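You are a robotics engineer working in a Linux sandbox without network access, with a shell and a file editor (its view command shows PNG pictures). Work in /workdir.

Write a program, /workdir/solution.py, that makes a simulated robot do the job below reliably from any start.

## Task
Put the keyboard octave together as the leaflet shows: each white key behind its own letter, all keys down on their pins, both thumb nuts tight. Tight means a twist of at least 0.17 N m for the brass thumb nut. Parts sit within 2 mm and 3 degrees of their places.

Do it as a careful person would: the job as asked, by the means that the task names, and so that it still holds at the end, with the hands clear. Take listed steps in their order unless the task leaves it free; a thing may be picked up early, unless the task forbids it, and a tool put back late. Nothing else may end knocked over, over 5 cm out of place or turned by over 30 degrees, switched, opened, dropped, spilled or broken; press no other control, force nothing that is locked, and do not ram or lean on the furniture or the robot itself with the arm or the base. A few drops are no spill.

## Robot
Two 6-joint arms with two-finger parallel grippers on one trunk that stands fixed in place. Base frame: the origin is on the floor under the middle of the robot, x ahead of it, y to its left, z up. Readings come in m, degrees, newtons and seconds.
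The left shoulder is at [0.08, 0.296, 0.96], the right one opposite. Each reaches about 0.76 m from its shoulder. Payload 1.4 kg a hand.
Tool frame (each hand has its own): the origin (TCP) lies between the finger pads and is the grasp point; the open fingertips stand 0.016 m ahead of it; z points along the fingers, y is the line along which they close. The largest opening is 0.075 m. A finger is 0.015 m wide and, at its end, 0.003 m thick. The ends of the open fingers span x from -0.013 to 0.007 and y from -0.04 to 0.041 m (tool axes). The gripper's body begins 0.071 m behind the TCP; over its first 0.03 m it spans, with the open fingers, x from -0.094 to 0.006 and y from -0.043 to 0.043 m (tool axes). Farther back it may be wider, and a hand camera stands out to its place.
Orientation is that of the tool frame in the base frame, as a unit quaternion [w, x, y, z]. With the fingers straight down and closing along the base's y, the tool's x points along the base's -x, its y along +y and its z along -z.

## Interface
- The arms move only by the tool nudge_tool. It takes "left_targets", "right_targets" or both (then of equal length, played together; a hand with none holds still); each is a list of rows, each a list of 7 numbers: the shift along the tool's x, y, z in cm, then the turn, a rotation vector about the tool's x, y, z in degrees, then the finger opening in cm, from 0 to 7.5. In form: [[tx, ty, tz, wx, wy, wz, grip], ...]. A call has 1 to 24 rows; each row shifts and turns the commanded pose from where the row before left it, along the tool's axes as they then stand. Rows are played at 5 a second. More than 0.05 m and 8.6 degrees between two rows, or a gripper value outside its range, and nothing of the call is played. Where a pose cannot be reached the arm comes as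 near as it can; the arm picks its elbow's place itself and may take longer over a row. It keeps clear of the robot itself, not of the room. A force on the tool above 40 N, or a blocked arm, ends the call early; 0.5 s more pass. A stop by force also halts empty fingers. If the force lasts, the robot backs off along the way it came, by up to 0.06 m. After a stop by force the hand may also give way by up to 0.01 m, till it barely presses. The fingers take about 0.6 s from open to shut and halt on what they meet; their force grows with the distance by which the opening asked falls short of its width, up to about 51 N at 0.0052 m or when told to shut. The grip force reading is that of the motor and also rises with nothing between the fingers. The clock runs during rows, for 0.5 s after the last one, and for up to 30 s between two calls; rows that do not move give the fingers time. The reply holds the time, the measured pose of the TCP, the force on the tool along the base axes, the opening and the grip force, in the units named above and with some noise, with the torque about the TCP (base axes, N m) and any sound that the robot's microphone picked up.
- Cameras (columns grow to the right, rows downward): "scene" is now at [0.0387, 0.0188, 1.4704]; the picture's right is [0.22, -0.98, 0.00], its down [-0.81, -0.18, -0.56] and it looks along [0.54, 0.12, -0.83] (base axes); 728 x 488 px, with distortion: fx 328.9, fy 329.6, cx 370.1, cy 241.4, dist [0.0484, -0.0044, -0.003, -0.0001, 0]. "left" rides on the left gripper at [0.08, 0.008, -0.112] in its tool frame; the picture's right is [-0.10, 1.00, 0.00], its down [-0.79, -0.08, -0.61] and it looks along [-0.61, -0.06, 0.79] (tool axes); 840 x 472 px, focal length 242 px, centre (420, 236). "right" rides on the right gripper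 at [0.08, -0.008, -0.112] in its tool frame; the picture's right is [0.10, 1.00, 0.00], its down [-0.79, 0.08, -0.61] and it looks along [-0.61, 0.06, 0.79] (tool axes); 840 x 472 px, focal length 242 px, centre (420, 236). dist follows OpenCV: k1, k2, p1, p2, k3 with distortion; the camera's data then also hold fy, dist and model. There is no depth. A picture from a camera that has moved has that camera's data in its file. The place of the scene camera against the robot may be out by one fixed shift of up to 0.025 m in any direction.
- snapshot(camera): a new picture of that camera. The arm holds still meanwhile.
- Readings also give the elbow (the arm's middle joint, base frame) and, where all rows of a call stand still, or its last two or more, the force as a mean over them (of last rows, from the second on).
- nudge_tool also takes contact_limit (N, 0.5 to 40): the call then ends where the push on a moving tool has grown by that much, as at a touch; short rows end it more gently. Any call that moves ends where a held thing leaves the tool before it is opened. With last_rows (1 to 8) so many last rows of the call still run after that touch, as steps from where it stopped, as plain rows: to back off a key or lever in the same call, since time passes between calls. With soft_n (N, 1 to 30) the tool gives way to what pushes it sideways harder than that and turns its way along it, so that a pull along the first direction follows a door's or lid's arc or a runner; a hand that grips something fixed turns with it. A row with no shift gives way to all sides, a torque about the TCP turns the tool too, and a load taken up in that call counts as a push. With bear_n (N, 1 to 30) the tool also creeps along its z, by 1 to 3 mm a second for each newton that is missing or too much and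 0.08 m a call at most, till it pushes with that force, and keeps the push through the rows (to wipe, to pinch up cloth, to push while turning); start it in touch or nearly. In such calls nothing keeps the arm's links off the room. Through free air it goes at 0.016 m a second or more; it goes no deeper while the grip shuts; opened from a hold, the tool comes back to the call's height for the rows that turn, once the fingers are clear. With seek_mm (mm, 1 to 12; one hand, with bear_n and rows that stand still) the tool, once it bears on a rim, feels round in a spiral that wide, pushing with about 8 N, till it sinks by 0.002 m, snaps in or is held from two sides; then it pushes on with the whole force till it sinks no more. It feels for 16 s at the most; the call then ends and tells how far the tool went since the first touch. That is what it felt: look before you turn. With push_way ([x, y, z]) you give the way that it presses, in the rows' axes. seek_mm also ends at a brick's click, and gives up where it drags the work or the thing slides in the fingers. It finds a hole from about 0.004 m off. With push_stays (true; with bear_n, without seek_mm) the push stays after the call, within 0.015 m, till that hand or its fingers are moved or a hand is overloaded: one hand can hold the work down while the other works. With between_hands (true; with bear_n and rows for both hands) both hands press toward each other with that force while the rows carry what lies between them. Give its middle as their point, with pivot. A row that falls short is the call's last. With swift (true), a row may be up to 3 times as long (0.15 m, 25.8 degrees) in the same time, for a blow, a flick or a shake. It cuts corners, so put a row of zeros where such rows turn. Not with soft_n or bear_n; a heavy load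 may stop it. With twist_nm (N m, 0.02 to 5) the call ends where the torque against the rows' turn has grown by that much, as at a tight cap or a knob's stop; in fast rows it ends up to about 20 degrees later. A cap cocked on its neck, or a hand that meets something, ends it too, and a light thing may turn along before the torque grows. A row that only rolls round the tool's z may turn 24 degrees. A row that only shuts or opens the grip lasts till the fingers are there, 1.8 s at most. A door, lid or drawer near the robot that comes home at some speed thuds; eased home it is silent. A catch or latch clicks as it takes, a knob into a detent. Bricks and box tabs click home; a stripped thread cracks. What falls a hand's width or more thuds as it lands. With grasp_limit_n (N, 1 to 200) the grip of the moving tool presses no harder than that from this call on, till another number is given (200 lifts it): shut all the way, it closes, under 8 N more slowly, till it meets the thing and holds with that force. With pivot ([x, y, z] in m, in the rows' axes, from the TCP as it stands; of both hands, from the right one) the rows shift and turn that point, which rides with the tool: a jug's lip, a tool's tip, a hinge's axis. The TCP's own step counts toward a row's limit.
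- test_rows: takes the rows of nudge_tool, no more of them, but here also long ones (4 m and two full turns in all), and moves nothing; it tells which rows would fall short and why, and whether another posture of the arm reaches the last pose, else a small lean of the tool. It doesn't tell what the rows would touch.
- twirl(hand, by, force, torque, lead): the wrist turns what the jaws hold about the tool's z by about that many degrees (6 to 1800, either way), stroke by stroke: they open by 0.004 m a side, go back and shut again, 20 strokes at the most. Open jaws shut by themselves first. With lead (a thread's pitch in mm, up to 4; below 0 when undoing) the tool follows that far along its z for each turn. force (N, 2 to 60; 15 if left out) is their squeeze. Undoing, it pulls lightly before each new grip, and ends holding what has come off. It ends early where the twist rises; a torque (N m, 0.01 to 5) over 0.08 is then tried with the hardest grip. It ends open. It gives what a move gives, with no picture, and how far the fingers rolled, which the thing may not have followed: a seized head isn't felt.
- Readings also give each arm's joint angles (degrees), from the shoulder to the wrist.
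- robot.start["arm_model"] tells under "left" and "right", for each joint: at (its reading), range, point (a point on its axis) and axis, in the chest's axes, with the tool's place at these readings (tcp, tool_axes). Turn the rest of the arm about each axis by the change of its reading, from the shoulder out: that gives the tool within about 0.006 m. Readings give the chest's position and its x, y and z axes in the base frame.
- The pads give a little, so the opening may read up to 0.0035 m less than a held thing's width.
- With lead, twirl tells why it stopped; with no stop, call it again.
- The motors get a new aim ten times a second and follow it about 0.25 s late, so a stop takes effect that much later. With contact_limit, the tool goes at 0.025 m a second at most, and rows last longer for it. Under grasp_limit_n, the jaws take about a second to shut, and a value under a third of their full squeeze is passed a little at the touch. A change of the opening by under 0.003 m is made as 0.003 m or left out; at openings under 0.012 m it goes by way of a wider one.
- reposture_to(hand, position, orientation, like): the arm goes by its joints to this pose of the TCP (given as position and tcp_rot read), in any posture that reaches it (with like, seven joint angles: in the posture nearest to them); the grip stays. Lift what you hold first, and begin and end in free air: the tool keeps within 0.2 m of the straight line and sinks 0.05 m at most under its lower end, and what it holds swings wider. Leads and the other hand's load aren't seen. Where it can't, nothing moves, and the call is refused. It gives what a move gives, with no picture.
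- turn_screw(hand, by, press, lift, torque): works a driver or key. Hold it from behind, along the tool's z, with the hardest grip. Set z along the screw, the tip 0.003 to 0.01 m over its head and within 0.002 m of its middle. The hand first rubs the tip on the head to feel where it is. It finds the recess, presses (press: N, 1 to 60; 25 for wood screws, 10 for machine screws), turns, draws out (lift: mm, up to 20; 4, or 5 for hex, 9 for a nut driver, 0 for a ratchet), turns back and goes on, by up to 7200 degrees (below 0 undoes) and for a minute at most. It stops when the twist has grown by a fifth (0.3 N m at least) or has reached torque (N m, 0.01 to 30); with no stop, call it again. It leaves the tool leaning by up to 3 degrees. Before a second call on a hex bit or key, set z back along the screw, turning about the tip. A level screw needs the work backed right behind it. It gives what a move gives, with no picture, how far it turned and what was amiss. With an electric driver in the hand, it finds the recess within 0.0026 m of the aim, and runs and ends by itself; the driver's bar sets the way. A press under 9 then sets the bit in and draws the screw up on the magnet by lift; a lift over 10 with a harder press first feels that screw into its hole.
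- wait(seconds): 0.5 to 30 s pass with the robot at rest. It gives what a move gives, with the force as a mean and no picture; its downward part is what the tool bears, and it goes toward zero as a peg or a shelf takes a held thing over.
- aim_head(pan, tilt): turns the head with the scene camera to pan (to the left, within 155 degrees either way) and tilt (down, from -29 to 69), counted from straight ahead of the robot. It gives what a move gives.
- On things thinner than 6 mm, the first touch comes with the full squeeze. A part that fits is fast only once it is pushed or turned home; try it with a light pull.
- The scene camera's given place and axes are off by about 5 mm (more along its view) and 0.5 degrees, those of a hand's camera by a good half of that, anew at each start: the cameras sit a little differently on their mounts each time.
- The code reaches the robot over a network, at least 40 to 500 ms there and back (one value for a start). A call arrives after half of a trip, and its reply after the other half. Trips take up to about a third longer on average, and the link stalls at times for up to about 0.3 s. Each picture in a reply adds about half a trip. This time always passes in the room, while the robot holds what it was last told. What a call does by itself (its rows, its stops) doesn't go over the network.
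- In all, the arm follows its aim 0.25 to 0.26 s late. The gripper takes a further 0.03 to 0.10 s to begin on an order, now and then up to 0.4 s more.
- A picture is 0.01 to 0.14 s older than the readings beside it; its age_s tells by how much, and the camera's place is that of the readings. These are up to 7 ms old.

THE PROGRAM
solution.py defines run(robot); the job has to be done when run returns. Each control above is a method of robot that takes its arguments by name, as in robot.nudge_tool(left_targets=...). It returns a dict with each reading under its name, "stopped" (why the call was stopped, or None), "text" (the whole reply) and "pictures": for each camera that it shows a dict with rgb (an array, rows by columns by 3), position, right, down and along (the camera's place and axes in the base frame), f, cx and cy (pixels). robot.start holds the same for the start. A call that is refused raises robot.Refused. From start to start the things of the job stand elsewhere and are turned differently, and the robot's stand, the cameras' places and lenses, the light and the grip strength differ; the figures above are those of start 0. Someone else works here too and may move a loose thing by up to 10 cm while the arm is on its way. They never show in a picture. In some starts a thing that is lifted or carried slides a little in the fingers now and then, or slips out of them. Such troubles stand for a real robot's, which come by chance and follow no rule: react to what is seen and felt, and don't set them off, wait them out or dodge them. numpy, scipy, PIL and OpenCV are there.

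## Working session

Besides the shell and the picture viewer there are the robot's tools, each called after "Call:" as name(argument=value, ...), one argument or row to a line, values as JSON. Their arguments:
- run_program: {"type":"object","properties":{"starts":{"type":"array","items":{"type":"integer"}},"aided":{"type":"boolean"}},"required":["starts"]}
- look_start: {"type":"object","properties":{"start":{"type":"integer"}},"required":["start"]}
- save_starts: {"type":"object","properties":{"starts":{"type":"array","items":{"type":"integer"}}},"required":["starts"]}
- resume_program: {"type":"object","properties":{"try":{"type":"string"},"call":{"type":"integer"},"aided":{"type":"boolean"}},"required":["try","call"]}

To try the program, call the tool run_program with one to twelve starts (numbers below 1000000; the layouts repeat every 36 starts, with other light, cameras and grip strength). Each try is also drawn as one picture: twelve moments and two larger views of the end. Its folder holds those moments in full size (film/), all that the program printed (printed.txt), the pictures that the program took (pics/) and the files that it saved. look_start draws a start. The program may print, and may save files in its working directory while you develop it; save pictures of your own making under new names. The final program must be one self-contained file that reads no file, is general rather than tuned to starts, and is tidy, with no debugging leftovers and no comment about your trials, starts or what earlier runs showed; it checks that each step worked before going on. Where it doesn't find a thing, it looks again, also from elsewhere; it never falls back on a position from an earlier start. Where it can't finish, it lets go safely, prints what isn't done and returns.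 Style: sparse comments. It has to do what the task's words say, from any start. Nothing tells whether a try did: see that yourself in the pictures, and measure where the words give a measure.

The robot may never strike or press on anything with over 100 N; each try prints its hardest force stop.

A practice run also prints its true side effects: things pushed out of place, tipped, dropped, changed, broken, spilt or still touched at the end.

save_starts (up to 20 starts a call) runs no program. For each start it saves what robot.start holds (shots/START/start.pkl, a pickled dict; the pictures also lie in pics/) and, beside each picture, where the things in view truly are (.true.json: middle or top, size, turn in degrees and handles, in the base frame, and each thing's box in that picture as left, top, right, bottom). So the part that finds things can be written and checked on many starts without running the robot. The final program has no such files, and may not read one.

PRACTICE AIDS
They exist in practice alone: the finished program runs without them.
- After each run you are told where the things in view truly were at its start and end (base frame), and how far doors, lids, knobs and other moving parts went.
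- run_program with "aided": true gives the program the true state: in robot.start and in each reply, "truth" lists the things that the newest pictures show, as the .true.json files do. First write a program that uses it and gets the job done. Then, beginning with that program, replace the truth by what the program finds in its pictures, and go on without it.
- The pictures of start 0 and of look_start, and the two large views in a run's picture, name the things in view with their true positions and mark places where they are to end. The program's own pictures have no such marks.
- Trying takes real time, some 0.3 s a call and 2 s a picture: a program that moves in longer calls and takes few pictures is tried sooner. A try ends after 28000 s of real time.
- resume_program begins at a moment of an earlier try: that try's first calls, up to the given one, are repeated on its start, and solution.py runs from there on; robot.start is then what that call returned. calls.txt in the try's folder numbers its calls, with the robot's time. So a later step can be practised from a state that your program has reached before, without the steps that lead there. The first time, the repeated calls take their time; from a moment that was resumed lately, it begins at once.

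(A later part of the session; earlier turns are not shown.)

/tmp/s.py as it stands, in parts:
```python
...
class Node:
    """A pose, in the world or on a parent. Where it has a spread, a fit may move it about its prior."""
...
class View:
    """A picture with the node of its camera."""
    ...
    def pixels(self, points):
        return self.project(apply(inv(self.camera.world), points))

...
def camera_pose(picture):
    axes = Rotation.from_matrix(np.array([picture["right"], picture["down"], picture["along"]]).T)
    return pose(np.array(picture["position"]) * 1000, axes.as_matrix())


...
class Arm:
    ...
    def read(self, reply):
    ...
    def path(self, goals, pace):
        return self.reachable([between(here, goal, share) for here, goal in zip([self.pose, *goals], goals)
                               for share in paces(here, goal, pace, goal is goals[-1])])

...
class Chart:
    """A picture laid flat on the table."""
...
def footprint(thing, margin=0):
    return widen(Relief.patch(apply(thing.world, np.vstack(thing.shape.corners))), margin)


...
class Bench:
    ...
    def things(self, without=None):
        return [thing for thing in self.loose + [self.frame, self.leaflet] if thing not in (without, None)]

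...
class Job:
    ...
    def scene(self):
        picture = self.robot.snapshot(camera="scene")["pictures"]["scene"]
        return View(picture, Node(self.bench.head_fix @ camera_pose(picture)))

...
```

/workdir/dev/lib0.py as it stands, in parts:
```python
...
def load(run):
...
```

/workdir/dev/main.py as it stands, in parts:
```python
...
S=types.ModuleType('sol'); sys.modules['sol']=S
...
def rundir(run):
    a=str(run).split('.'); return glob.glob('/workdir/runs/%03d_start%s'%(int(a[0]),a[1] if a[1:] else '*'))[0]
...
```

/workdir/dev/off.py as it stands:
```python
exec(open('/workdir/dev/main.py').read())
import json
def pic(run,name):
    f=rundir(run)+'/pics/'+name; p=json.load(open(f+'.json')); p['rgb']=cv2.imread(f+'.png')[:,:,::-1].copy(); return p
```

Call:
run_program(
  starts=[66,67,68,69,70,71,72,73,74,75,76,77],
)

```text
start 66: the program ran to its end; ended at 1571 s after 907 calls; force stops 0; side effects: none; picture: runs/040_start66/film.png
truly, at the start (base frame, m): red dot key middle [0.314, 0.192, 0.748], turned -86.0 degrees; orange dot key middle [0.491, 0.293, 0.748], turned -65.0 degrees; yellow dot key middle [0.328, 0.305, 0.748], turned -95.0 degrees; green dot key middle [0.334, 0.119, 0.748], turned -84.0 degrees; teal dot key middle [0.496, 0.191, 0.748], turned -94.0 degrees; blue dot key middle [0.501, 0.126, 0.748], turned -102.0 degrees; purple dot key middle [0.314, 0.245, 0.748], turned -88.0 degrees; black key middle [0.308, -0.191, 0.754], turned -92.0 degrees; black key middle [0.312, -0.249, 0.754], turned -87.0 degrees; black key middle [0.322, -0.292, 0.754], turned -88.0 degrees; black key middle [0.315, -0.328, 0.754], turned -97.0 degrees; black key middle [0.298, -0.39, 0.754], turned 117.0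 degrees; cheek block middle [0.464, -0.206, 0.751], turned -97.0 degrees; cheek block middle [0.477, -0.272, 0.751], turned 100.0 degrees; stop rail middle [0.255, -0.042, 0.746], turned -90.0 degrees; brass thumb nut middle [0.425, -0.37, 0.747], turned -94.0 degrees
truly, at the end (base frame, m): red dot key middle [0.46, 0.04, 0.773], turned -91.0 degrees; orange dot key middle [0.46, 0.017, 0.773], turned -90.0 degrees; yellow dot key middle [0.461, -0.007, 0.773], turned -90.0 degrees; green dot key middle [0.461, -0.03, 0.773], turned -91.0 degrees; teal dot key middle [0.46, -0.054, 0.773], turned -90.0 degrees; blue dot key middle [0.46, -0.078, 0.773], turned -90.0 degrees; purple dot key middle [0.46, -0.101, 0.773], turned -90.0 degrees; black key middle [0.484, 0.031, 0.779], turned -91.0 degrees; black key middle [0.484, 0.002, 0.779], turned -90.0 degrees; black key middle [0.484, -0.066, 0.779], turned -90.0 degrees; black key middle [0.484, -0.04, 0.779], turned -90.0 degrees; black key middle [0.484, -0.092, 0.779], turned -90.0 degrees; cheek block middle [0.466, 0.067, 0.772], turned -91.0 degrees; cheek block middle [0.464, -0.128, 0.772], turned 90.0 degrees; stop rail middle [0.525, -0.03, 0.788], turned -90.0 degrees; brass thumb nut middle [0.526, 0.067, 0.801], turned -19.0 degrees
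DONE real 2858

start 67: the program ran to its end; ended at 1864 s after 923 calls; force stops 0; side effects: none; picture: runs/040_start67/film.png
truly, at the start (base frame, m): red dot key middle [0.49, 0.193, 0.748], turned -82.0 degrees; orange dot key middle [0.652, 0.295, 0.748], turned -84.0 degrees; yellow dot key middle [0.454, 0.304, 0.748], turned -75.0 degrees; green dot key middle [0.482, 0.129, 0.748], turned -90.0 degrees; teal dot key middle [0.666, 0.194, 0.748], turned -94.0 degrees; blue dot key middle [0.664, 0.126, 0.748], turned -89.0 degrees; purple dot key middle [0.48, 0.246, 0.748], turned -90.0 degrees; black key middle [0.43, -0.192, 0.754], turned -102.0 degrees; black key middle [0.496, -0.233, 0.754], turned -90.0 degrees; black key middle [0.463, -0.282, 0.754], turned -101.0 degrees; black key middle [0.454, -0.329, 0.754], turned -98.0 degrees; black key middle [0.495, -0.425, 0.754], turned -58.0 degrees; cheek block middle [0.65, -0.187, 0.751], turned -80.0 degrees; cheek block middle [0.626, -0.283, 0.751], turned -93.0 degrees; stop rail middle [0.448, -0.011, 0.746], turned 104.0 degrees; brass thumb nut middle [0.583, -0.349, 0.747], turned -99.0 degrees
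truly, at the end (base frame, m): red dot key middle [0.48, 0.037, 0.773], turned -91.0 degrees; orange dot key middle [0.479, 0.013, 0.773], turned -90.0 degrees; yellow dot key middle [0.479, -0.01, 0.773], turned -90.0 degrees; green dot key middle [0.479, -0.033, 0.773], turned -90.0 degrees; teal dot key middle [0.479, -0.057, 0.773], turned -90.0 degrees; blue dot key middle [0.479, -0.08, 0.773], turned -90.0 degrees; purple dot key middle [0.479, -0.104, 0.773], turned -90.0 degrees; black key middle [0.503, 0.028, 0.779], turned -90.0 degrees; black key middle [0.502, -0.095, 0.779], turned -91.0 degrees; black key middle [0.503, -0.042, 0.779], turned -91.0 degrees; black key middle [0.503, -0.001, 0.779], turned -90.0 degrees; black key middle [0.503, -0.069, 0.779], turned -91.0 degrees; cheek block middle [0.482, -0.131, 0.772], turned -90.0 degrees; cheek block middle [0.485, 0.064, 0.772], turned -91.0 degrees; stop rail middle [0.544, -0.033, 0.788], turned -90.0 degrees; brass thumb nut middle [0.545, 0.063, 0.801], turned -90.0 degrees
Looking again: the left arm stopped (stopped in row 3 (left hand): the held thing left the tool; the commanded pose is now the measured one).
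DONE real 3502

start 68: the program ran to its end; ended at 1801 s after 930 calls; force stops 0; side effects: none; picture: runs/040_start68/film.png
truly, at the start (base frame, m): red dot key middle [0.404, 0.339, 0.748], turned -86.0 degrees; orange dot key middle [0.612, 0.442, 0.748], turned -106.0 degrees; yellow dot key middle [0.429, 0.461, 0.748], turned -90.0 degrees; green dot key middle [0.416, 0.289, 0.748], turned -91.0 degrees; teal dot key middle [0.582, 0.331, 0.748], turned -90.0 degrees; blue dot key middle [0.609, 0.272, 0.748], turned -91.0 degrees; purple dot key middle [0.41, 0.398, 0.748], turned -92.0 degrees; black key middle [0.421, -0.049, 0.754], turned -82.0 degrees; black key middle [0.39, -0.095, 0.754], turned -91.0 degrees; black key middle [0.439, -0.142, 0.754], turned -87.0 degrees; black key middle [0.42, -0.183, 0.754], turned -95.0 degrees; black key middle [0.383, -0.257, 0.754], turned -104.0 degrees; cheek block middle [0.671, -0.129, 0.751], turned 78.0 degrees; stop rail middle [0.391, 0.095, 0.746], turned -71.0 degrees; brass thumb nut middle [0.505, -0.221, 0.747], turned -120.0 degrees; brass thumb nut middle [0.503, -0.082, 0.747], turned -90.0 degrees
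truly, at the end (base frame, m): red dot key middle [0.45, 0.192, 0.773], turned -90.0 degrees; orange dot key middle [0.45, 0.168, 0.773], turned -91.0 degrees; yellow dot key middle [0.45, 0.145, 0.773], turned -91.0 degrees; green dot key middle [0.449, 0.122, 0.773], turned -91.0 degrees; teal dot key middle [0.449, 0.098, 0.773], turned -91.0 degrees; blue dot key middle [0.448, 0.075, 0.773], turned -91.0 degrees; purple dot key middle [0.448, 0.051, 0.773], turned -91.0 degrees; black key middle [0.473, 0.086, 0.779], turned -90.0 degrees; black key middle [0.474, 0.183, 0.779], turned -91.0 degrees; black key middle [0.472, 0.06, 0.779], turned -91.0 degrees; black key middle [0.474, 0.153, 0.779], turned -91.0 degrees; black key middle [0.473, 0.113, 0.779], turned -91.0 degrees; cheek block middle [0.453, 0.024, 0.772], turned 89.0 degrees; cheek block middle [0.455, 0.219, 0.772], turned 89.0 degrees; stop rail middle [0.514, 0.12, 0.788], turned -91.0 degrees; brass thumb nut middle [0.512, 0.023, 0.801], turned -118.0 degrees
DONE real 3095

start 69: the program ran to its end; ended at 1892 s after 1065 calls; force stops 0; side effects: none; picture: runs/040_start69/film.png
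truly, at the start (base frame, m): red dot key middle [0.42, 0.342, 0.748], turned -82.0 degrees; orange dot key middle [0.678, 0.42, 0.748], turned -88.0 degrees; yellow dot key middle [0.421, 0.467, 0.748], turned -90.0 degrees; green dot key middle [0.434, 0.287, 0.748], turned -86.0 degrees; teal dot key middle [0.63, 0.353, 0.748], turned -94.0 degrees; blue dot key middle [0.631, 0.284, 0.748], turned -99.0 degrees; purple dot key middle [0.413, 0.392, 0.748], turned -92.0 degrees; black key middle [0.399, -0.051, 0.754], turned -98.0 degrees; black key middle [0.389, -0.102, 0.754], turned -92.0 degrees; black key middle [0.393, -0.138, 0.754], turned -84.0 degrees; black key middle [0.405, -0.18, 0.754], turned -87.0 degrees; black key middle [0.457, -0.246, 0.754], turned -68.0 degrees; cheek block middle [0.577, -0.044, 0.751], turned -91.0 degrees; cheek block middle [0.672, -0.205, 0.751], turned -170.0 degrees; stop rail middle [0.385, 0.124, 0.746], turned -98.0 degrees; brass thumb nut middle [0.498, -0.133, 0.747], turned -94.0 degrees
truly, at the end (base frame, m): red dot key middle [0.462, 0.192, 0.773], turned -90.0 degrees; orange dot key middle [0.462, 0.169, 0.773], turned -91.0 degrees; yellow dot key middle [0.461, 0.145, 0.773], turned -91.0 degrees; green dot key middle [0.462, 0.122, 0.773], turned -91.0 degrees; teal dot key middle [0.461, 0.099, 0.773], turned -91.0 degrees; blue dot key middle [0.461, 0.075, 0.773], turned -91.0 degrees; purple dot key middle [0.46, 0.051, 0.773], turned -91.0 degrees; black key middle [0.485, 0.113, 0.779], turned -91.0 degrees; black key middle [0.486, 0.183, 0.779], turned -91.0 degrees; black key middle [0.486, 0.153, 0.779], turned -91.0 degrees; black key middle [0.484, 0.087, 0.779], turned -91.0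 degrees; black key middle [0.485, 0.06, 0.779], turned -91.0 degrees; cheek block middle [0.467, 0.22, 0.772], turned 89.0 degrees; cheek block middle [0.465, 0.024, 0.772], turned -91.0 degrees; stop rail middle [0.526, 0.121, 0.788], turned -91.0 degrees; brass thumb nut middle [0.528, 0.218, 0.801], turned -95.0 degrees
Looking again: the left camera doesn't make out the frame.
Looking again: the cheek block is not where it was.
DONE real 3265

start 70: the program ran to its end; ended at 1822 s after 845 calls; force stops 0; side effects: none; picture: runs/040_start70/film.png
truly, at the start (base frame, m): red dot key middle [0.337, 0.244, 0.748], turned -85.0 degrees; orange dot key middle [0.538, 0.309, 0.748], turned -81.0 degrees; yellow dot key middle [0.363, 0.356, 0.748], turned -76.0 degrees; green dot key middle [0.315, 0.17, 0.748], turned -92.0 degrees; teal dot key middle [0.53, 0.226, 0.748], turned -86.0 degrees; blue dot key middle [0.519, 0.17, 0.748], turned -86.0 degrees; purple dot key middle [0.33, 0.296, 0.748], turned -90.0 degrees; black key middle [0.319, -0.136, 0.754], turned -89.0 degrees; black key middle [0.33, -0.202, 0.754], turned -92.0 degrees; black key middle [0.394, -0.235, 0.754], turned -89.0 degrees; black key middle [0.3, -0.275, 0.754], turned -97.0 degrees; black key middle [0.37, -0.369, 0.754], turned -91.0 degrees; cheek block middle [0.482, -0.154, 0.751], turned -93.0 degrees; cheek block middle [0.584, -0.229, 0.751], turned -91.0 degrees; stop rail middle [0.29, 0.012, 0.746], turned -100.0 degrees; brass thumb nut middle [0.432, -0.3, 0.747], turned -121.0 degrees
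truly, at the end (base frame, m): red dot key middle [0.46, 0.09, 0.773], turned -90.0 degrees; orange dot key middle [0.46, 0.067, 0.773], turned -90.0 degrees; yellow dot key middle [0.46, 0.043, 0.773], turned -90.0 degrees; green dot key middle [0.46, 0.02, 0.773], turned -90.0 degrees; teal dot key middle [0.46, -0.003, 0.773], turned -90.0 degrees; blue dot key middle [0.459, -0.027, 0.773], turned -90.0 degrees; purple dot key middle [0.46, -0.05, 0.773], turned -90.0 degrees; black key middle [0.484, 0.081, 0.779], turned -90.0 degrees; black key middle [0.484, 0.052, 0.779], turned -90.0 degrees; black key middle [0.483, -0.015, 0.779], turned -90.0 degrees; black key middle [0.483, -0.042, 0.779], turned -90.0 degrees; black key middle [0.484, 0.011, 0.779], turned -90.0 degrees; cheek block middle [0.465, 0.117, 0.772], turned -90.0 degrees; cheek block middle [0.465, -0.077, 0.772], turned -90.0 degrees; stop rail middle [0.525, 0.02, 0.788], turned -90.0 degrees; brass thumb nut middle [0.525, -0.078, 0.801], turned -92.0 degrees
DONE real 2953

start 71: the program ran to its end; ended at 1583 s after 879 calls; force stops 0; side effects: none; picture: runs/040_start71/film.png
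truly, at the start (base frame, m): red dot key middle [0.38, 0.191, 0.748], turned -96.0 degrees; orange dot key middle [0.611, 0.283, 0.748], turned -88.0 degrees; yellow dot key middle [0.401, 0.289, 0.748], turned -93.0 degrees; green dot key middle [0.388, 0.136, 0.748], turned -86.0 degrees; teal dot key middle [0.566, 0.205, 0.748], turned -89.0 degrees; blue dot key middle [0.562, 0.137, 0.748], turned -77.0 degrees; purple dot key middle [0.388, 0.242, 0.748], turned -94.0 degrees; black key middle [0.442, -0.181, 0.754], turned -89.0 degrees; black key middle [0.398, -0.214, 0.754], turned -89.0 degrees; black key middle [0.392, -0.265, 0.754], turned -94.0 degrees; black key middle [0.387, -0.319, 0.754], turned -91.0 degrees; black key middle [0.339, -0.367, 0.754], turned -97.0 degrees; cheek block middle [0.556, -0.249, 0.751], turned 78.0 degrees; cheek block middle [0.51, -0.449, 0.751], turned 85.0 degrees; stop rail middle [0.313, -0.043, 0.746], turned 94.0 degrees; brass thumb nut middle [0.6, -0.327, 0.747], turned -109.0 degrees
truly, at the end (base frame, m): red dot key middle [0.472, 0.039, 0.773], turned -89.0 degrees; orange dot key middle [0.473, 0.016, 0.773], turned -89.0 degrees; yellow dot key middle [0.473, -0.008, 0.773], turned -89.0 degrees; green dot key middle [0.474, -0.032, 0.773], turned -89.0 degrees; teal dot key middle [0.473, -0.056, 0.773], turned -89.0 degrees; blue dot key middle [0.474, -0.079, 0.773], turned -89.0 degrees; purple dot key middle [0.474, -0.102, 0.773], turned -89.0 degrees; black key middle [0.498, -0.093, 0.779], turned -89.0 degrees; black key middle [0.498, -0.066, 0.779], turned -89.0 degrees; black key middle [0.498, -0.04, 0.779], turned -89.0 degrees; black key middle [0.497, 0.001, 0.779], turned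 -89.0 degrees; black key middle [0.497, 0.031, 0.779], turned -89.0 degrees; cheek block middle [0.48, -0.129, 0.772], turned 91.0 degrees; cheek block middle [0.477, 0.066, 0.772], turned 90.0 degrees; stop rail middle [0.539, -0.031, 0.788], turned 91.0 degrees; brass thumb nut middle [0.54, -0.128, 0.801], turned -105.0 degrees
DONE real 2861

start 72: the program ran to its end; ended at 2320 s after 1254 calls; force stops 0; side effects: spool blue was pushed out of place; picture: runs/040_start72/film.png
truly, at the start (base frame, m): red dot key middle [0.486, 0.339, 0.748], turned -93.0 degrees; orange dot key middle [0.681, 0.434, 0.748], turned -81.0 degrees; yellow dot key middle [0.511, 0.456, 0.748], turned -101.0 degrees; green dot key middle [0.462, 0.292, 0.748], turned -90.0 degrees; teal dot key middle [0.682, 0.342, 0.748], turned -85.0 degrees; blue dot key middle [0.65, 0.278, 0.748], turned -89.0 degrees; purple dot key middle [0.461, 0.397, 0.748], turned -87.0 degrees; black key middle [0.491, -0.05, 0.754], turned -94.0 degrees; black key middle [0.454, -0.094, 0.754], turned -89.0 degrees; black key middle [0.454, -0.139, 0.754], turned -84.0 degrees; black key middle [0.508, -0.177, 0.754], turned -93.0 degrees; black key middle [0.469, -0.217, 0.754], turned -99.0 degrees; cheek block middle [0.708, -0.191, 0.751], turned 8.0 degrees; cheek block middle [0.564, -0.273, 0.751], turned -80.0 degrees; stop rail middle [0.425, 0.15, 0.746], turned -90.0 degrees; brass thumb nut middle [0.607, -0.151, 0.747], turned -90.0 degrees
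truly, at the end (base frame, m): red dot key middle [0.478, 0.205, 0.773], turned -89.0 degrees; orange dot key middle [0.477, 0.181, 0.773], turned -89.0 degrees; yellow dot key middle [0.478, 0.158, 0.773], turned -89.0 degrees; green dot key middle [0.479, 0.134, 0.773], turned -89.0 degrees; teal dot key middle [0.479, 0.111, 0.773], turned -89.0 degrees; blue dot key middle [0.479, 0.088, 0.773], turned -89.0 degrees; purple dot key middle [0.479, 0.064, 0.773], turned -89.0 degrees; black key middle [0.503, 0.126, 0.779], turned -89.0 degrees; black key middle [0.501, 0.197, 0.779], turned -89.0 degrees; black key middle [0.502, 0.167, 0.779], turned -89.0 degrees; black key middle [0.503, 0.073, 0.779], turned -90.0 degrees; black key middle [0.502, 0.099, 0.779], turned -89.0 degrees; cheek block middle [0.484, 0.037, 0.772], turned -89.0 degrees; cheek block middle [0.482, 0.232, 0.772], turned 91.0 degrees; stop rail middle [0.543, 0.135, 0.788], turned 91.0 degrees; brass thumb nut middle [0.542, 0.233, 0.801], turned -88.0 degrees
Looking again: something lies where the stop rail was to go.
Looking again: the right arm stopped (stopped in row 13 (right hand): the held thing left the tool; the commanded pose is now the measured one).
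Looking again: the key E is not where it was.
Looking again: the left arm stopped (stopped in row 6 (left hand): the held thing left the tool; the commanded pose is now the measured one).
Looking again: the right arm stopped (stopped in row 6 (right hand): the held thing left the tool; the commanded pose is now the measured one).
Looking again: the right arm stopped (out of reach).
DONE real 3671

start 73: the program ran to its end; ended at 1945 s after 1021 calls; force stops 0; side effects: none; picture: runs/040_start73/film.png
truly, at the start (base frame, m): red dot key middle [0.473, 0.286, 0.748], turned -91.0 degrees; orange dot key middle [0.702, 0.379, 0.748], turned -112.0 degrees; yellow dot key middle [0.458, 0.41, 0.748], turned -93.0 degrees; green dot key middle [0.473, 0.238, 0.748], turned -86.0 degrees; teal dot key middle [0.657, 0.281, 0.748], turned -86.0 degrees; blue dot key middle [0.651, 0.226, 0.748], turned -86.0 degrees; purple dot key middle [0.454, 0.339, 0.748], turned -87.0 degrees; black key middle [0.441, -0.103, 0.754], turned -91.0 degrees; black key middle [0.447, -0.146, 0.754], turned -89.0 degrees; black key middle [0.455, -0.189, 0.754], turned -87.0 degrees; black key middle [0.448, -0.237, 0.754], turned -92.0 degrees; black key middle [0.445, -0.287, 0.754], turned -73.0 degrees; cheek block middle [0.738, -0.267, 0.751], turned 138.0 degrees; cheek block middle [0.634, -0.121, 0.751], turned -112.0 degrees; stop rail middle [0.432, 0.055, 0.746], turned -77.0 degrees; brass thumb nut middle [0.558, -0.248, 0.747], turned -119.0 degrees
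truly, at the end (base frame, m): red dot key middle [0.482, 0.139, 0.773], turned -93.0 degrees; orange dot key middle [0.481, 0.115, 0.773], turned -92.0 degrees; yellow dot key middle [0.48, 0.092, 0.773], turned -92.0 degrees; green dot key middle [0.48, 0.068, 0.773], turned -92.0 degrees; teal dot key middle [0.479, 0.045, 0.773], turned -92.0 degrees; blue dot key middle [0.478, 0.021, 0.773], turned -92.0 degrees; purple dot key middle [0.476, -0.002, 0.773], turned -92.0 degrees; black key middle [0.506, 0.129, 0.779], turned -93.0 degrees; black key middle [0.503, 0.059, 0.779], turned -93.0 degrees; black key middle [0.501, 0.006, 0.779], turned -92.0 degrees; black key middle [0.502, 0.032, 0.779], turned -92.0 degrees; black key middle [0.505, 0.099, 0.779], turned -92.0 degrees; cheek block middle [0.48, -0.03, 0.772], turned 87.0 degrees; cheek block middle [0.488, 0.165, 0.772], turned -93.0 degrees; stop rail middle [0.544, 0.065, 0.788], turned -92.0 degrees; brass thumb nut middle [0.548, 0.163, 0.801], turned -18.0 degrees
Looking again: the key D is not where it was.
DONE real 3623

start 74: the program ran to its end; ended at 2154 s after 949 calls; force stops 0; side effects: none; picture: runs/040_start74/film.png
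truly, at the start (base frame, m): red dot key middle [0.355, 0.188, 0.748], turned -92.0 degrees; orange dot key middle [0.581, 0.27, 0.748], turned -94.0 degrees; yellow dot key middle [0.398, 0.297, 0.748], turned -84.0 degrees; green dot key middle [0.369, 0.136, 0.748], turned -94.0 degrees; teal dot key middle [0.535, 0.194, 0.748], turned -90.0 degrees; blue dot key middle [0.551, 0.133, 0.748], turned 75.0 degrees; purple dot key middle [0.382, 0.243, 0.748], turned -84.0 degrees; black key middle [0.336, -0.158, 0.754], turned -103.0 degrees; black key middle [0.362, -0.217, 0.754], turned -98.0 degrees; black key middle [0.389, -0.281, 0.754], turned -86.0 degrees; black key middle [0.406, -0.328, 0.754], turned 102.0 degrees; black key middle [0.375, -0.39, 0.754], turned -75.0 degrees; cheek block middle [0.504, -0.209, 0.751], turned -65.0 degrees; cheek block middle [0.658, -0.387, 0.751], turned -1.0 degrees; stop rail middle [0.337, -0.013, 0.746], turned 101.0 degrees; brass thumb nut middle [0.498, -0.298, 0.747], turned -97.0 degrees
truly, at the end (base frame, m): red dot key middle [0.482, 0.038, 0.773], turned -90.0 degrees; orange dot key middle [0.482, 0.014, 0.773], turned -90.0 degrees; yellow dot key middle [0.482, -0.009, 0.773], turned -90.0 degrees; green dot key middle [0.482, -0.032, 0.773], turned -90.0 degrees; teal dot key middle [0.482, -0.055, 0.773], turned -90.0 degrees; blue dot key middle [0.482, -0.079, 0.773], turned -90.0 degrees; purple dot key middle [0.482, -0.103, 0.773], turned -90.0 degrees; black key middle [0.506, 0.03, 0.779], turned -90.0 degrees; black key middle [0.506, 0.0, 0.779], turned -90.0 degrees; black key middle [0.505, -0.068, 0.779], turned -90.0 degrees; black key middle [0.505, -0.094, 0.779], turned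 -91.0 degrees; black key middle [0.505, -0.041, 0.779], turned -90.0 degrees; cheek block middle [0.487, 0.065, 0.772], turned -90.0 degrees; cheek block middle [0.486, -0.13, 0.772], turned 90.0 degrees; stop rail middle [0.546, -0.032, 0.788], turned 90.0 degrees; brass thumb nut middle [0.547, 0.065, 0.801], turned -41.0 degrees
DONE real 3727

start 75: the program ran to its end; ended at 2342 s after 1108 calls; force stops 0; side effects: none; picture: runs/040_start75/film.png
truly, at the start (base frame, m): red dot key middle [0.453, 0.29, 0.748], turned -99.0 degrees; orange dot key middle [0.687, 0.375, 0.748], turned -100.0 degrees; yellow dot key middle [0.508, 0.428, 0.748], turned -65.0 degrees; green dot key middle [0.48, 0.24, 0.748], turned -90.0 degrees; teal dot key middle [0.752, 0.293, 0.748], turned -82.0 degrees; blue dot key middle [0.674, 0.222, 0.748], turned -95.0 degrees; purple dot key middle [0.473, 0.347, 0.748], turned -92.0 degrees; black key middle [0.46, -0.075, 0.754], turned -83.0 degrees; black key middle [0.432, -0.122, 0.754], turned -103.0 degrees; black key middle [0.442, -0.178, 0.754], turned -89.0 degrees; black key middle [0.485, -0.225, 0.754], turned -103.0 degrees; black key middle [0.499, -0.304, 0.754], turned 107.0 degrees; cheek block middle [0.658, -0.095, 0.751], turned -92.0 degrees; cheek block middle [0.656, -0.193, 0.751], turned -90.0 degrees; stop rail middle [0.405, 0.091, 0.746], turned -94.0 degrees; brass thumb nut middle [0.579, -0.265, 0.747], turned -179.0 degrees
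truly, at the end (base frame, m): red dot key middle [0.471, 0.142, 0.773], turned -92.0 degrees; orange dot key middle [0.471, 0.118, 0.773], turned -92.0 degrees; yellow dot key middle [0.47, 0.096, 0.773], turned -92.0 degrees; green dot key middle [0.469, 0.072, 0.773], turned -92.0 degrees; teal dot key middle [0.469, 0.049, 0.773], turned -92.0 degrees; blue dot key middle [0.468, 0.025, 0.773], turned -92.0 degrees; purple dot key middle [0.467, 0.001, 0.773], turned -92.0 degrees; black key middle [0.493, 0.062, 0.779], turned -92.0 degrees; black key middle [0.494, 0.133, 0.779], turned -92.0 degrees; black key middle [0.494, 0.104, 0.779], turned -92.0 degrees; black key middle [0.492, 0.036, 0.779], turned -92.0 degrees; black key middle [0.491, 0.009, 0.779], turned -92.0 degrees; cheek block middle [0.471, -0.026, 0.772], turned -91.0 degrees; cheek block middle [0.477, 0.169, 0.772], turned -92.0 degrees; stop rail middle [0.534, 0.069, 0.788], turned -92.0 degrees; brass thumb nut middle [0.537, 0.167, 0.801], turned 171.0 degrees
Looking again: the right camera doesn't make out the frame.
DONE real 3746

start 76: the program ran to its end; ended at 1728 s after 893 calls; force stops 0; side effects: none; picture: runs/040_start76/film.png
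truly, at the start (base frame, m): red dot key middle [0.33, 0.343, 0.748], turned -90.0 degrees; orange dot key middle [0.581, 0.426, 0.748], turned -106.0 degrees; yellow dot key middle [0.359, 0.442, 0.748], turned -94.0 degrees; green dot key middle [0.329, 0.29, 0.748], turned -100.0 degrees; teal dot key middle [0.52, 0.336, 0.748], turned 86.0 degrees; blue dot key middle [0.5, 0.286, 0.748], turned -94.0 degrees; purple dot key middle [0.33, 0.396, 0.748], turned -90.0 degrees; black key middle [0.384, -0.054, 0.754], turned -93.0 degrees; black key middle [0.331, -0.099, 0.754], turned -92.0 degrees; black key middle [0.323, -0.136, 0.754], turned -93.0 degrees; black key middle [0.287, -0.178, 0.754], turned -93.0 degrees; black key middle [0.395, -0.252, 0.754], turned -103.0 degrees; cheek block middle [0.586, 0.11, 0.751], turned 175.0 degrees; cheek block middle [0.593, -0.194, 0.751], turned 16.0 degrees; stop rail middle [0.307, 0.086, 0.746], turned -76.0 degrees; brass thumb nut middle [0.527, -0.112, 0.747], turned -120.0 degrees
truly, at the end (base frame, m): red dot key middle [0.46, 0.19, 0.773], turned -90.0 degrees; orange dot key middle [0.46, 0.167, 0.773], turned -90.0 degrees; yellow dot key middle [0.46, 0.143, 0.773], turned -90.0 degrees; green dot key middle [0.459, 0.12, 0.773], turned -90.0 degrees; teal dot key middle [0.46, 0.096, 0.773], turned -90.0 degrees; blue dot key middle [0.46, 0.073, 0.773], turned -90.0 degrees; purple dot key middle [0.46, 0.05, 0.773], turned -90.0 degrees; black key middle [0.484, 0.111, 0.779], turned -90.0 degrees; black key middle [0.484, 0.152, 0.779], turned -90.0 degrees; black key middle [0.484, 0.182, 0.779], turned -89.0 degrees; black key middle [0.483, 0.058, 0.779], turned -90.0 degrees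; black key middle [0.483, 0.085, 0.779], turned -90.0 degrees; cheek block middle [0.465, 0.217, 0.772], turned -90.0 degrees; cheek block middle [0.465, 0.022, 0.772], turned 90.0 degrees; stop rail middle [0.525, 0.119, 0.788], turned -91.0 degrees; brass thumb nut middle [0.524, 0.022, 0.801], turned -130.0 degrees
Looking again: the key B has another key's dot.
DONE real 3072

start 77: the program ran to its end; ended at 1965 s after 960 calls; force stops 0; side effects: none; picture: runs/040_start77/film.png
truly, at the start (base frame, m): red dot key middle [0.336, 0.336, 0.748], turned -90.0 degrees; orange dot key middle [0.522, 0.404, 0.748], turned -94.0 degrees; yellow dot key middle [0.323, 0.448, 0.748], turned -84.0 degrees; green dot key middle [0.323, 0.294, 0.748], turned -91.0 degrees; teal dot key middle [0.514, 0.349, 0.748], turned -94.0 degrees; blue dot key middle [0.518, 0.303, 0.748], turned -91.0 degrees; purple dot key middle [0.309, 0.396, 0.748], turned -91.0 degrees; black key middle [0.301, -0.04, 0.754], turned -91.0 degrees; black key middle [0.352, -0.076, 0.754], turned -94.0 degrees; black key middle [0.289, -0.133, 0.754], turned -79.0 degrees; black key middle [0.294, -0.173, 0.754], turned -89.0 degrees; black key middle [0.314, -0.253, 0.754], turned -67.0 degrees; cheek block middle [0.499, -0.044, 0.751], turned -94.0 degrees; cheek block middle [0.506, -0.134, 0.751], turned -89.0 degrees; stop rail middle [0.241, 0.147, 0.746], turned 80.0 degrees; brass thumb nut middle [0.432, -0.221, 0.747], turned -104.0 degrees
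truly, at the end (base frame, m): red dot key middle [0.459, 0.188, 0.773], turned -93.0 degrees; orange dot key middle [0.457, 0.165, 0.773], turned -92.0 degrees; yellow dot key middle [0.456, 0.141, 0.773], turned -93.0 degrees; green dot key middle [0.456, 0.118, 0.773], turned -93.0 degrees; teal dot key middle [0.455, 0.094, 0.773], turned -93.0 degrees; blue dot key middle [0.453, 0.07, 0.773], turned -93.0 degrees; purple dot key middle [0.453, 0.047, 0.773], turned -93.0 degrees; black key middle [0.48, 0.148, 0.779], turned -93.0 degrees; black key middle [0.479, 0.108, 0.779], turned -93.0 degrees; black key middle [0.482, 0.178, 0.779], turned -93.0 degrees; black key middle [0.478, 0.081, 0.779], turned -92.0 degrees; black key middle [0.477, 0.055, 0.779], turned -93.0 degrees; cheek block middle [0.464, 0.215, 0.772], turned -93.0 degrees; cheek block middle [0.456, 0.02, 0.772], turned -93.0 degrees; stop rail middle [0.52, 0.115, 0.788], turned 88.0 degrees; brass thumb nut middle [0.525, 0.212, 0.801], turned -30.0 degrees
Looking again: the key C is not where it was.
DONE real 3323
```

```bash
cd /workdir && cut -c1-260 runs/040_start72/trace.txt | grep -v "sight=\|stroke=\|work_down\|dip=\|lower=" | head -120
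```

```text
   5   10  survey= frame [600.89 104.34   0.47] 0.91 A(648,262,1)0.00 G(680,327,5)0.00 D(678,418,9)0.00 F(460,276,0)0.00 E(508,439,-10)0.00 B(459,380,3)0.00 C(483,323,-2)0.00 black(492,-66,-3)0.42 black(455,-110,1)0.38 black(472,-233,-8)0.37 black(511,-193,-2)
  19   60  calibrate= left off [0.78 0.52 0.36 0.22 2.71 1.87] base [  3.65 -11.71   3.78   0.34  -0.05   0.09]
  20   60  checkpoint 20 17
  35   98  calibrate= right off [ 0.4   1.37 -1.38  0.73  1.23  1.89] base [  1.2  -25.15   3.61  -0.13   0.05   0.26]
  36   98  checkpoint 36 17
  36   98  carry rail(425,133,90)0.56 right cost 11.1 tilt 28 at [-55.   0.   4.] -> [ 548. -344.   15.]
  39  108    locate= 0.98/155 fix [-1.   -0.93 -1.88] yaw 90.7
  41  110    locate= 1.00/153 fix [-1.85 -0.23 -1.63] yaw 90.5
  50  122   pick= open 16.8 score 0.95 in hand [ 0.96 -0.1   0.36  0.07 -1.24 -0.03]
  50  122   set_down right
  50  122    touch_down rail [ 548. -344.  740.    0.    0.   15.]
  52  128     take_bearings 
  52  128     take_bearings= [-1.77  4.85  3.3 ] 0.99/104
  59  142    touch_down= [41.33 -9.1  41.71 -2.11 -9.3   0.87] in hand [ 0.39 -0.3   0.75  0.05 -0.8  -0.14] 0.98
  59  142   set_down RAISED Mislaid('something lies where the stop rail was to go')
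  59  142  carry RAISED Mislaid('something lies where the stop rail was to go')
  60  145   set_down right
  60  145    touch_down rail [425.11 133.24 740.     0.37  -0.43  90.5 ]
  61  149     STOPPED stopped in row 13 (right hand): the held thing left the tool; the commanded pose is now the measured one
  62  150    touch_down RAISED Stopped('the right arm stopped (stopped in row 13 (right hand): the held thing left the tool; the commanded pose is now the measured one)')
  62  150   set_down RAISED Stopped('the right arm stopped (stopped in row 13 (right hand): the held thing left the tool; the commanded pose is now the measured one)')
  62  150  withdraw RAISED Stopped('the right arm stopped (stopped in row 13 (right hand): the held thing left the tool; the commanded pose is now the measured one)')
  67  162  survey= frame [601.21 118.71   3.59] 0.91 A(649,261,0)0.00 G(680,325,5)0.00 D(678,418,9)0.00 F(460,276,1)0.00 B(459,380,3)0.00 E(508,439,-10)0.00 C(483,321,0)0.00 black(492,-66,-3)0.43 black(455,-110,1)0.38 black(456,-155,6)0.38 black(471,-233,-8)0.
  67  162  pull_frame left
  77  196   haul open 49.5
  99  223   haul= [-0.34  0.68  0.43 -0.32  0.15 -0.04]
 104  233  survey= frame [469.17 118.     1.14] 0.88 A(649,262,0)0.00 G(680,325,5)0.00 D(679,418,9)0.00 F(460,276,1)0.00 E(508,439,-10)0.00 B(459,380,3)0.00 C(483,321,0)0.00 black(492,-66,-3)0.43 black(511,-193,-2)0.41 black(455,-110,1)0.40 black(456,-155,6)0.
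 104  233  checkpoint 104 17
 104  233  carry C(483,321,0)0.00 left cost 0.4 tilt 20 at [-25.   0.   4.] -> None
 106  256    locate= 1.00/138 fix [-0.51 -4.01 -0.65] yaw -2.9
 108  258    locate= 1.00/186 fix [-0.1  -4.83 -0.77] yaw -2.8
 112  264   pick= open 11.7 score 0.92 in hand [-0.37  0.03 -0.83  0.01 -0.19  0.19]
 112  264   thread C
 129  286   seat 
 137  297  carry= None real 399
 139  298  inspect= [ 0.13  0.02 -0.01 -0.   -0.01  0.1 ] 1.00
 139  298  checkpoint 139 16
 139  298  carry D(679,418,9)0.00 left cost 3.0 tilt 42 at [-36.   0.   4.] -> None
 141  303    locate= 1.00/124 fix [-1.86 -3.14 -2.29] yaw 9.0
 143  306    locate= 1.00/134 fix [-1.51 -3.84 -2.21] yaw 9.0
 147  312   pick= open 14.0 score 0.98 in hand [ 0.35  0.03  0.93  0.14 -0.45 -0.12]
 147  312   thread D
 158  328   seat 
 163  336  carry= None real 439
 165  338  inspect= [-0.03  0.04  0.    0.15  0.02  0.22] 1.00
 165  338  checkpoint 165 15
 165  338  carry E(508,439,-10)0.00 left cost 0.5 tilt 20 at [-25.   0.   4.] -> None
 167  344    locate= 0.52/131 fix [34.74 16.31 -2.58] yaw -11.2
 169  348    locate RAISED Mislaid('the key E is not where it was')
 169  348   pick RAISED Mislaid('the key E is not where it was')
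 169  348  carry RAISED Mislaid('the key E is not where it was')
 174  358  survey= frame [469.34 118.17   1.05] 0.88 A(649,262,0)0.00 G(680,325,5)0.00 F(460,275,1)0.00 E(449,423,-10)0.00 B(459,381,3)0.00 black(492,-66,-3)0.43 black(455,-110,1)0.40 black(456,-155,6)0.39 black(511,-193,-2)0.38 black(471,-233,-8)0.37 rail/1(5
 174  358  carry E(449,423,-10)0.00 left cost 0.5 tilt 28 at [-23.   0.   4.] -> None
 176  379    locate= 1.00/126 fix [-0.39 -4.26 -2.59] yaw -11.3
 178  381    locate= 1.00/166 fix [-0.32 -4.02 -2.46] yaw -11.3
 182  387   pick= open 11.7 score 0.96 in hand [ 0.13  0.02  1.1  -0.02  0.01  0.07]
 182  387   thread E
 193  403   seat 
 198  411  carry= None real 519
 200  412  inspect= [ 0.06  0.   -0.   -0.12  0.04  0.02] 0.99
 200  412  checkpoint 200 14
 200  412  carry F(460,275,1)0.00 left cost 0.4 tilt 20 at [-25.   0.  10.] -> None
 202  415    locate= 1.00/131 fix [ 0.06 -3.27 -0.56] yaw 1.0
 204  417    locate= 1.00/191 fix [ 0.39 -2.98 -0.64] yaw 1.0
 208  423   pick= open 11.7 score 1.00 in hand [-0.08 -0.09  0.28  0.1  -0.3  -0.16]
 208  423   thread F
 223  442   seat 
 228  449  carry= None real 557
 230  451  inspect= [ 0.1  -0.03  0.   -0.38  0.02 -0.  ] 0.99
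 230  451  checkpoint 230 13
 230  451  carry G(680,325,5)0.00 left cost 2.2 tilt 42 at [-20.   0.   4.] -> None
 232  455    locate= 1.00/116 fix [-1.75 -3.13 -1.42] yaw 5.1
 234  457    locate= 0.99/96 fix [-1.64 -3.99 -1.18] yaw 5.2
 238  464   pick= open 10.9 score 0.96 in hand [0.36 0.11 0.55 0.14 0.07 0.12]
 238  464   thread G
 258  489   seat 
 263  496  carry= None real 604
 265  498  inspect= [ 0.06 -0.04 -0.   -0.04  0.02 -0.09] 0.98
 265  498  checkpoint 265 12
 265  498  carry A(649,262,0)0.00 left cost 1.3 tilt 36 at [-21.   0.   4.] -> None
 267  502    locate= 1.00/126 fix [-0.24 -1.6  -0.31] yaw 1.5
 269  504    locate= 1.00/154 fix [-0.38 -2.66 -0.4 ] yaw 1.7
 273  511    STOPPED stopped in row 6 (left hand): the held thing left the tool; the commanded pose is now the measured one
 274  512   pick RAISED Stopped('the left arm stopped (stopped in row 6 (left hand): the held thing left the tool; the commanded pose is now the measured one)')
 274  512  carry RAISED Stopped('the left arm stopped (stopped in row 6 (left hand): the held thing left the tool; the commanded pose is now the measured one)')
 279  524  survey= frame [469.41 118.39   1.07] 0.87 B(459,381,0)0.00 black(492,-66,-3)0.43 black(455,-110,1)0.39 black(511,-193,-2)0.38 black(456,-155,6)0.38 black(471,-233,-8)0.37 rail/1(590,-97,47)0.33 cheek(711,-205,98)0.57 cheek(567,-289,10)0.39 nut(609,-
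 279  524  carry A(650,262,1)0.48 left cost 1.6 tilt 42 at [-20.   0.   4.] -> None
 282  553    locate= 1.00/140 fix [-0.32 -2.16 -0.74] yaw 1.7
 284  555    locate= 1.00/106 fix [-0.36 -2.8  -0.62] yaw 1.7
 290  564   pick= open 10.9 score 0.93 in hand [-1.23  0.14 -0.01  0.02  0.32  0.26]
 290  564   thread A
 310  588   seat 
 317  598  carry= None real 711
 319  599  inspect= [ 0.06  0.    0.   -0.08  0.02  0.13] 1.00
 319  599  checkpoint 319 11
 319  599  carry B(459,381,0)0.00 left cost 0.5 tilt 20 at [-25.   0.   4.] -> None
 321  605    locate= 1.00/110 fix [-0.58 -2.68 -1.6 ] yaw 3.5
 323  607    locate= 1.00/137 fix [-0.15 -2.88 -1.91] yaw 3.5
 328  614   pick= open 11.7 score 0.97 in hand [ 0.89 -0.06  1.14 -0.22 -0.22 -0.12]
 328  614   thread B
 338  628   seat 
 344  638  carry= None real 752
 346  639  inspect= [ 0.04 -0.03  0.01 -0.15  0.02  0.  ] 1.00
 346  639  checkpoint 346 10
 346  639  carry black(455,-110,1)0.39 left cost 1.0 tilt 28 at [-22.   0.  18.] -> None
 348  643    locate= 0.42/134 fix [ 2.99  2.   -0.55] yaw 1.2
 350  646    locate= 0.99/96 fix [ 4.01  2.29 -0.98] yaw 1.1
 357  655   pick= open 9.7 score 0.87 in hand [-1.11 -0.06 -1.25 -0.15  0.3   0.06]
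 357  655   thread black
 371  675   seat 
 378  684  carry= None real 803
 380  686  inspect= [ 0.   -0.    0.01  0.07  0.01  0.22] 0.84
 380  686  checkpoint 380 9
 380  686  carry black(456,-155,6)0.38 left cost 2.6 tilt 42 at [-22.   0.  18.] -> None
 382  692    locate= 0.56/84 fix [ 3.39  2.32 -1.5 ] yaw 6.8
 384  695    locate= 0.99/81 fix [ 4.51  2.75 -1.44] yaw 6.9
 391  704   pick= open 10.9 score 0.87 in hand [ 0.3  -0.08  1.97  0.02  0.03  0.17]
 391  704   thread black
 400  719   seat 
 405  727  carry= None real 847
```

View /workdir/runs/040_start72/film.png

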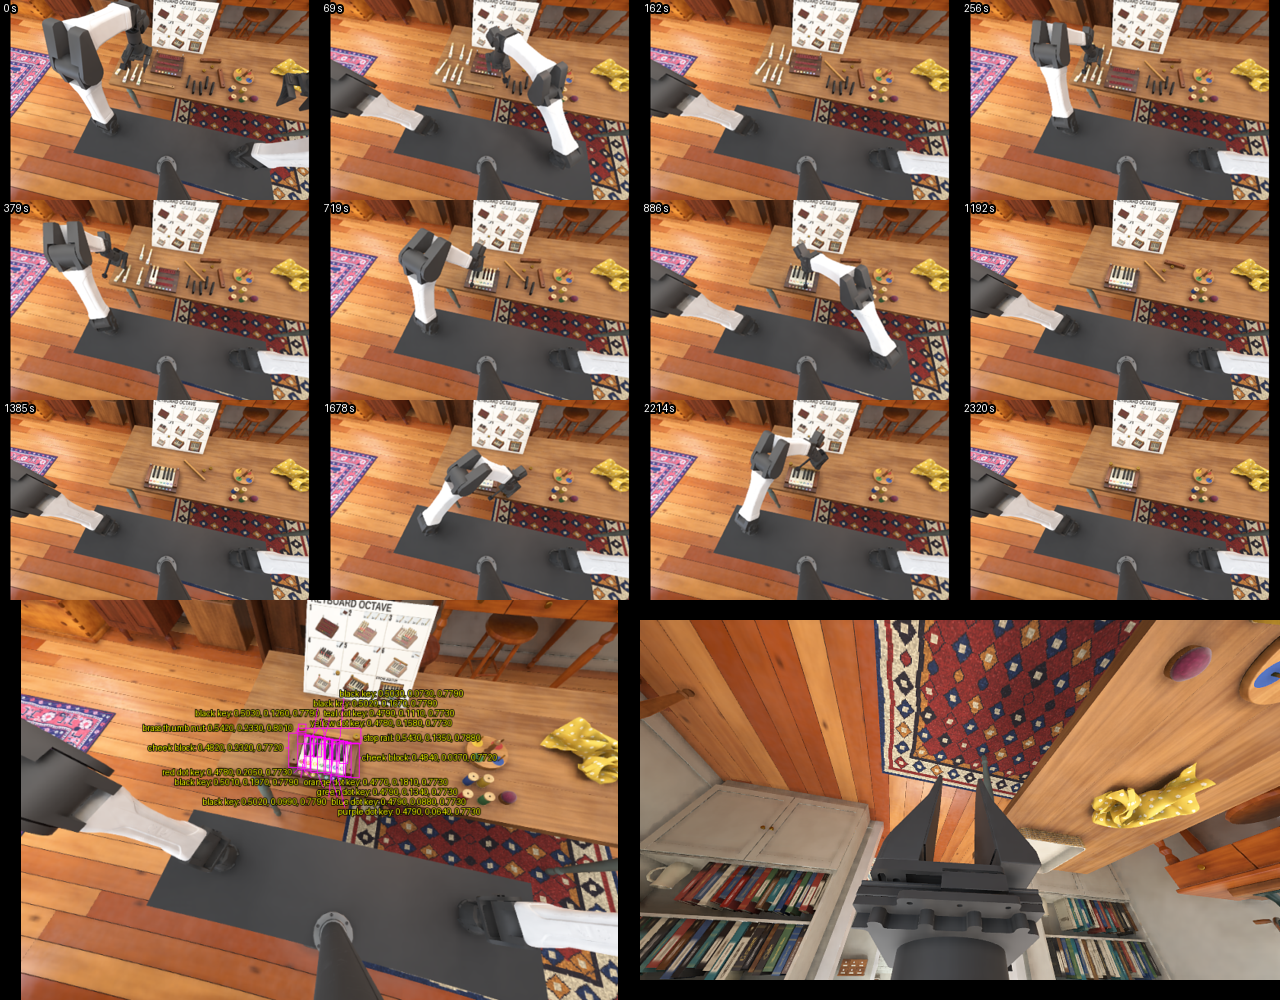

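```bash
cd /workdir && grep -m2 "survey=" runs/040_start72/trace.txt; cat > /tmp/g.py <<'E'
exec(open('/workdir/dev/off.py').read())
run=sys.argv[1]
d=rundir(run); ck=sorted(glob.glob(d+'/ck*.pkl'))[0]
job,n=pickle.load(open(ck,'rb')); b=job.bench
name=sorted((os.path.basename(f)[:-4] for f in glob.glob(d+'/pics/*scene.png')),key=lambda n:int(n.split('_')[0]))
print(name[:4]); p=pic(run,name[1] if name[0].startswith('000') else name[0])
v=S.View(p,S.Node(b.head_fix@S.camera_pose(p)))
uv=v.pixels(S.Chart.GRID).astype(np.float32)
img=cv2.remap(p['rgb'][:,:,::-1],uv,None,cv2.INTER_CUBIC)
img=cv2.resize(img,None,fx=2,fy=2,interpolation=cv2.INTER_CUBIC)
for m,c in((b.ground,(0,255,0)),(b.clutter>0,(0,0,255))):
    cs,_=cv2.findContours(m.astype(np.uint8),cv2.RETR_LIST,cv2.CHAIN_APPROX_NONE); cv2.drawContours(img,[x*2 for x in cs],-1,c,1)
for t in b.things(b.leaflet):
    cs,_=cv2.findContours(S.footprint(t).astype(np.uint8),cv2.RETR_LIST,cv2.CHAIN_APPROX_NONE); cv2.drawContours(img,[x*2 for x in cs],-1,(255,0,0),1)
cv2.imwrite('/tmp/a.png',img[::-1,::-1][100:750,150:1400])
E
python /tmp/g.py 40.72
```

```text
   5   10  survey= frame [600.89 104.34   0.47] 0.91 A(648,262,1)0.00 G(680,327,5)0.00 D(678,418,9)0.00 F(460,276,0)0.00 E(508,439,-10)0.00 B(459,380,3)0.00 C(483,323,-2)0.00 black(492,-66,-3)0.42 black(455,-110,1)0.38 black(472,-233,-8)0.37 black(511,-193,-2)0.37 black(456,-155,6)0.36 rail(425,133,90)0.56 cheek(711,-205,98)0.66 cheek(567,-289,10)0.42 nut(648,-218,1)0.30 nut(487,-424,0)0.16 missing []
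  67  162  survey= frame [601.21 118.71   3.59] 0.91 A(649,261,0)0.00 G(680,325,5)0.00 D(678,418,9)0.00 F(460,276,1)0.00 B(459,380,3)0.00 E(508,439,-10)0.00 C(483,321,0)0.00 black(492,-66,-3)0.43 black(455,-110,1)0.38 black(456,-155,6)0.38 black(471,-233,-8)0.37 black(511,-193,-2)0.36 rail/1(590,-97,48)0.37 cheek(711,-205,98)0.64 cheek(567,-289,10)0.41 nut(648,-219,1)0.29 nut(606,-167,1)0.20 missing []
['000_scene', '006_scene', '025_scene', '045_scene']
```

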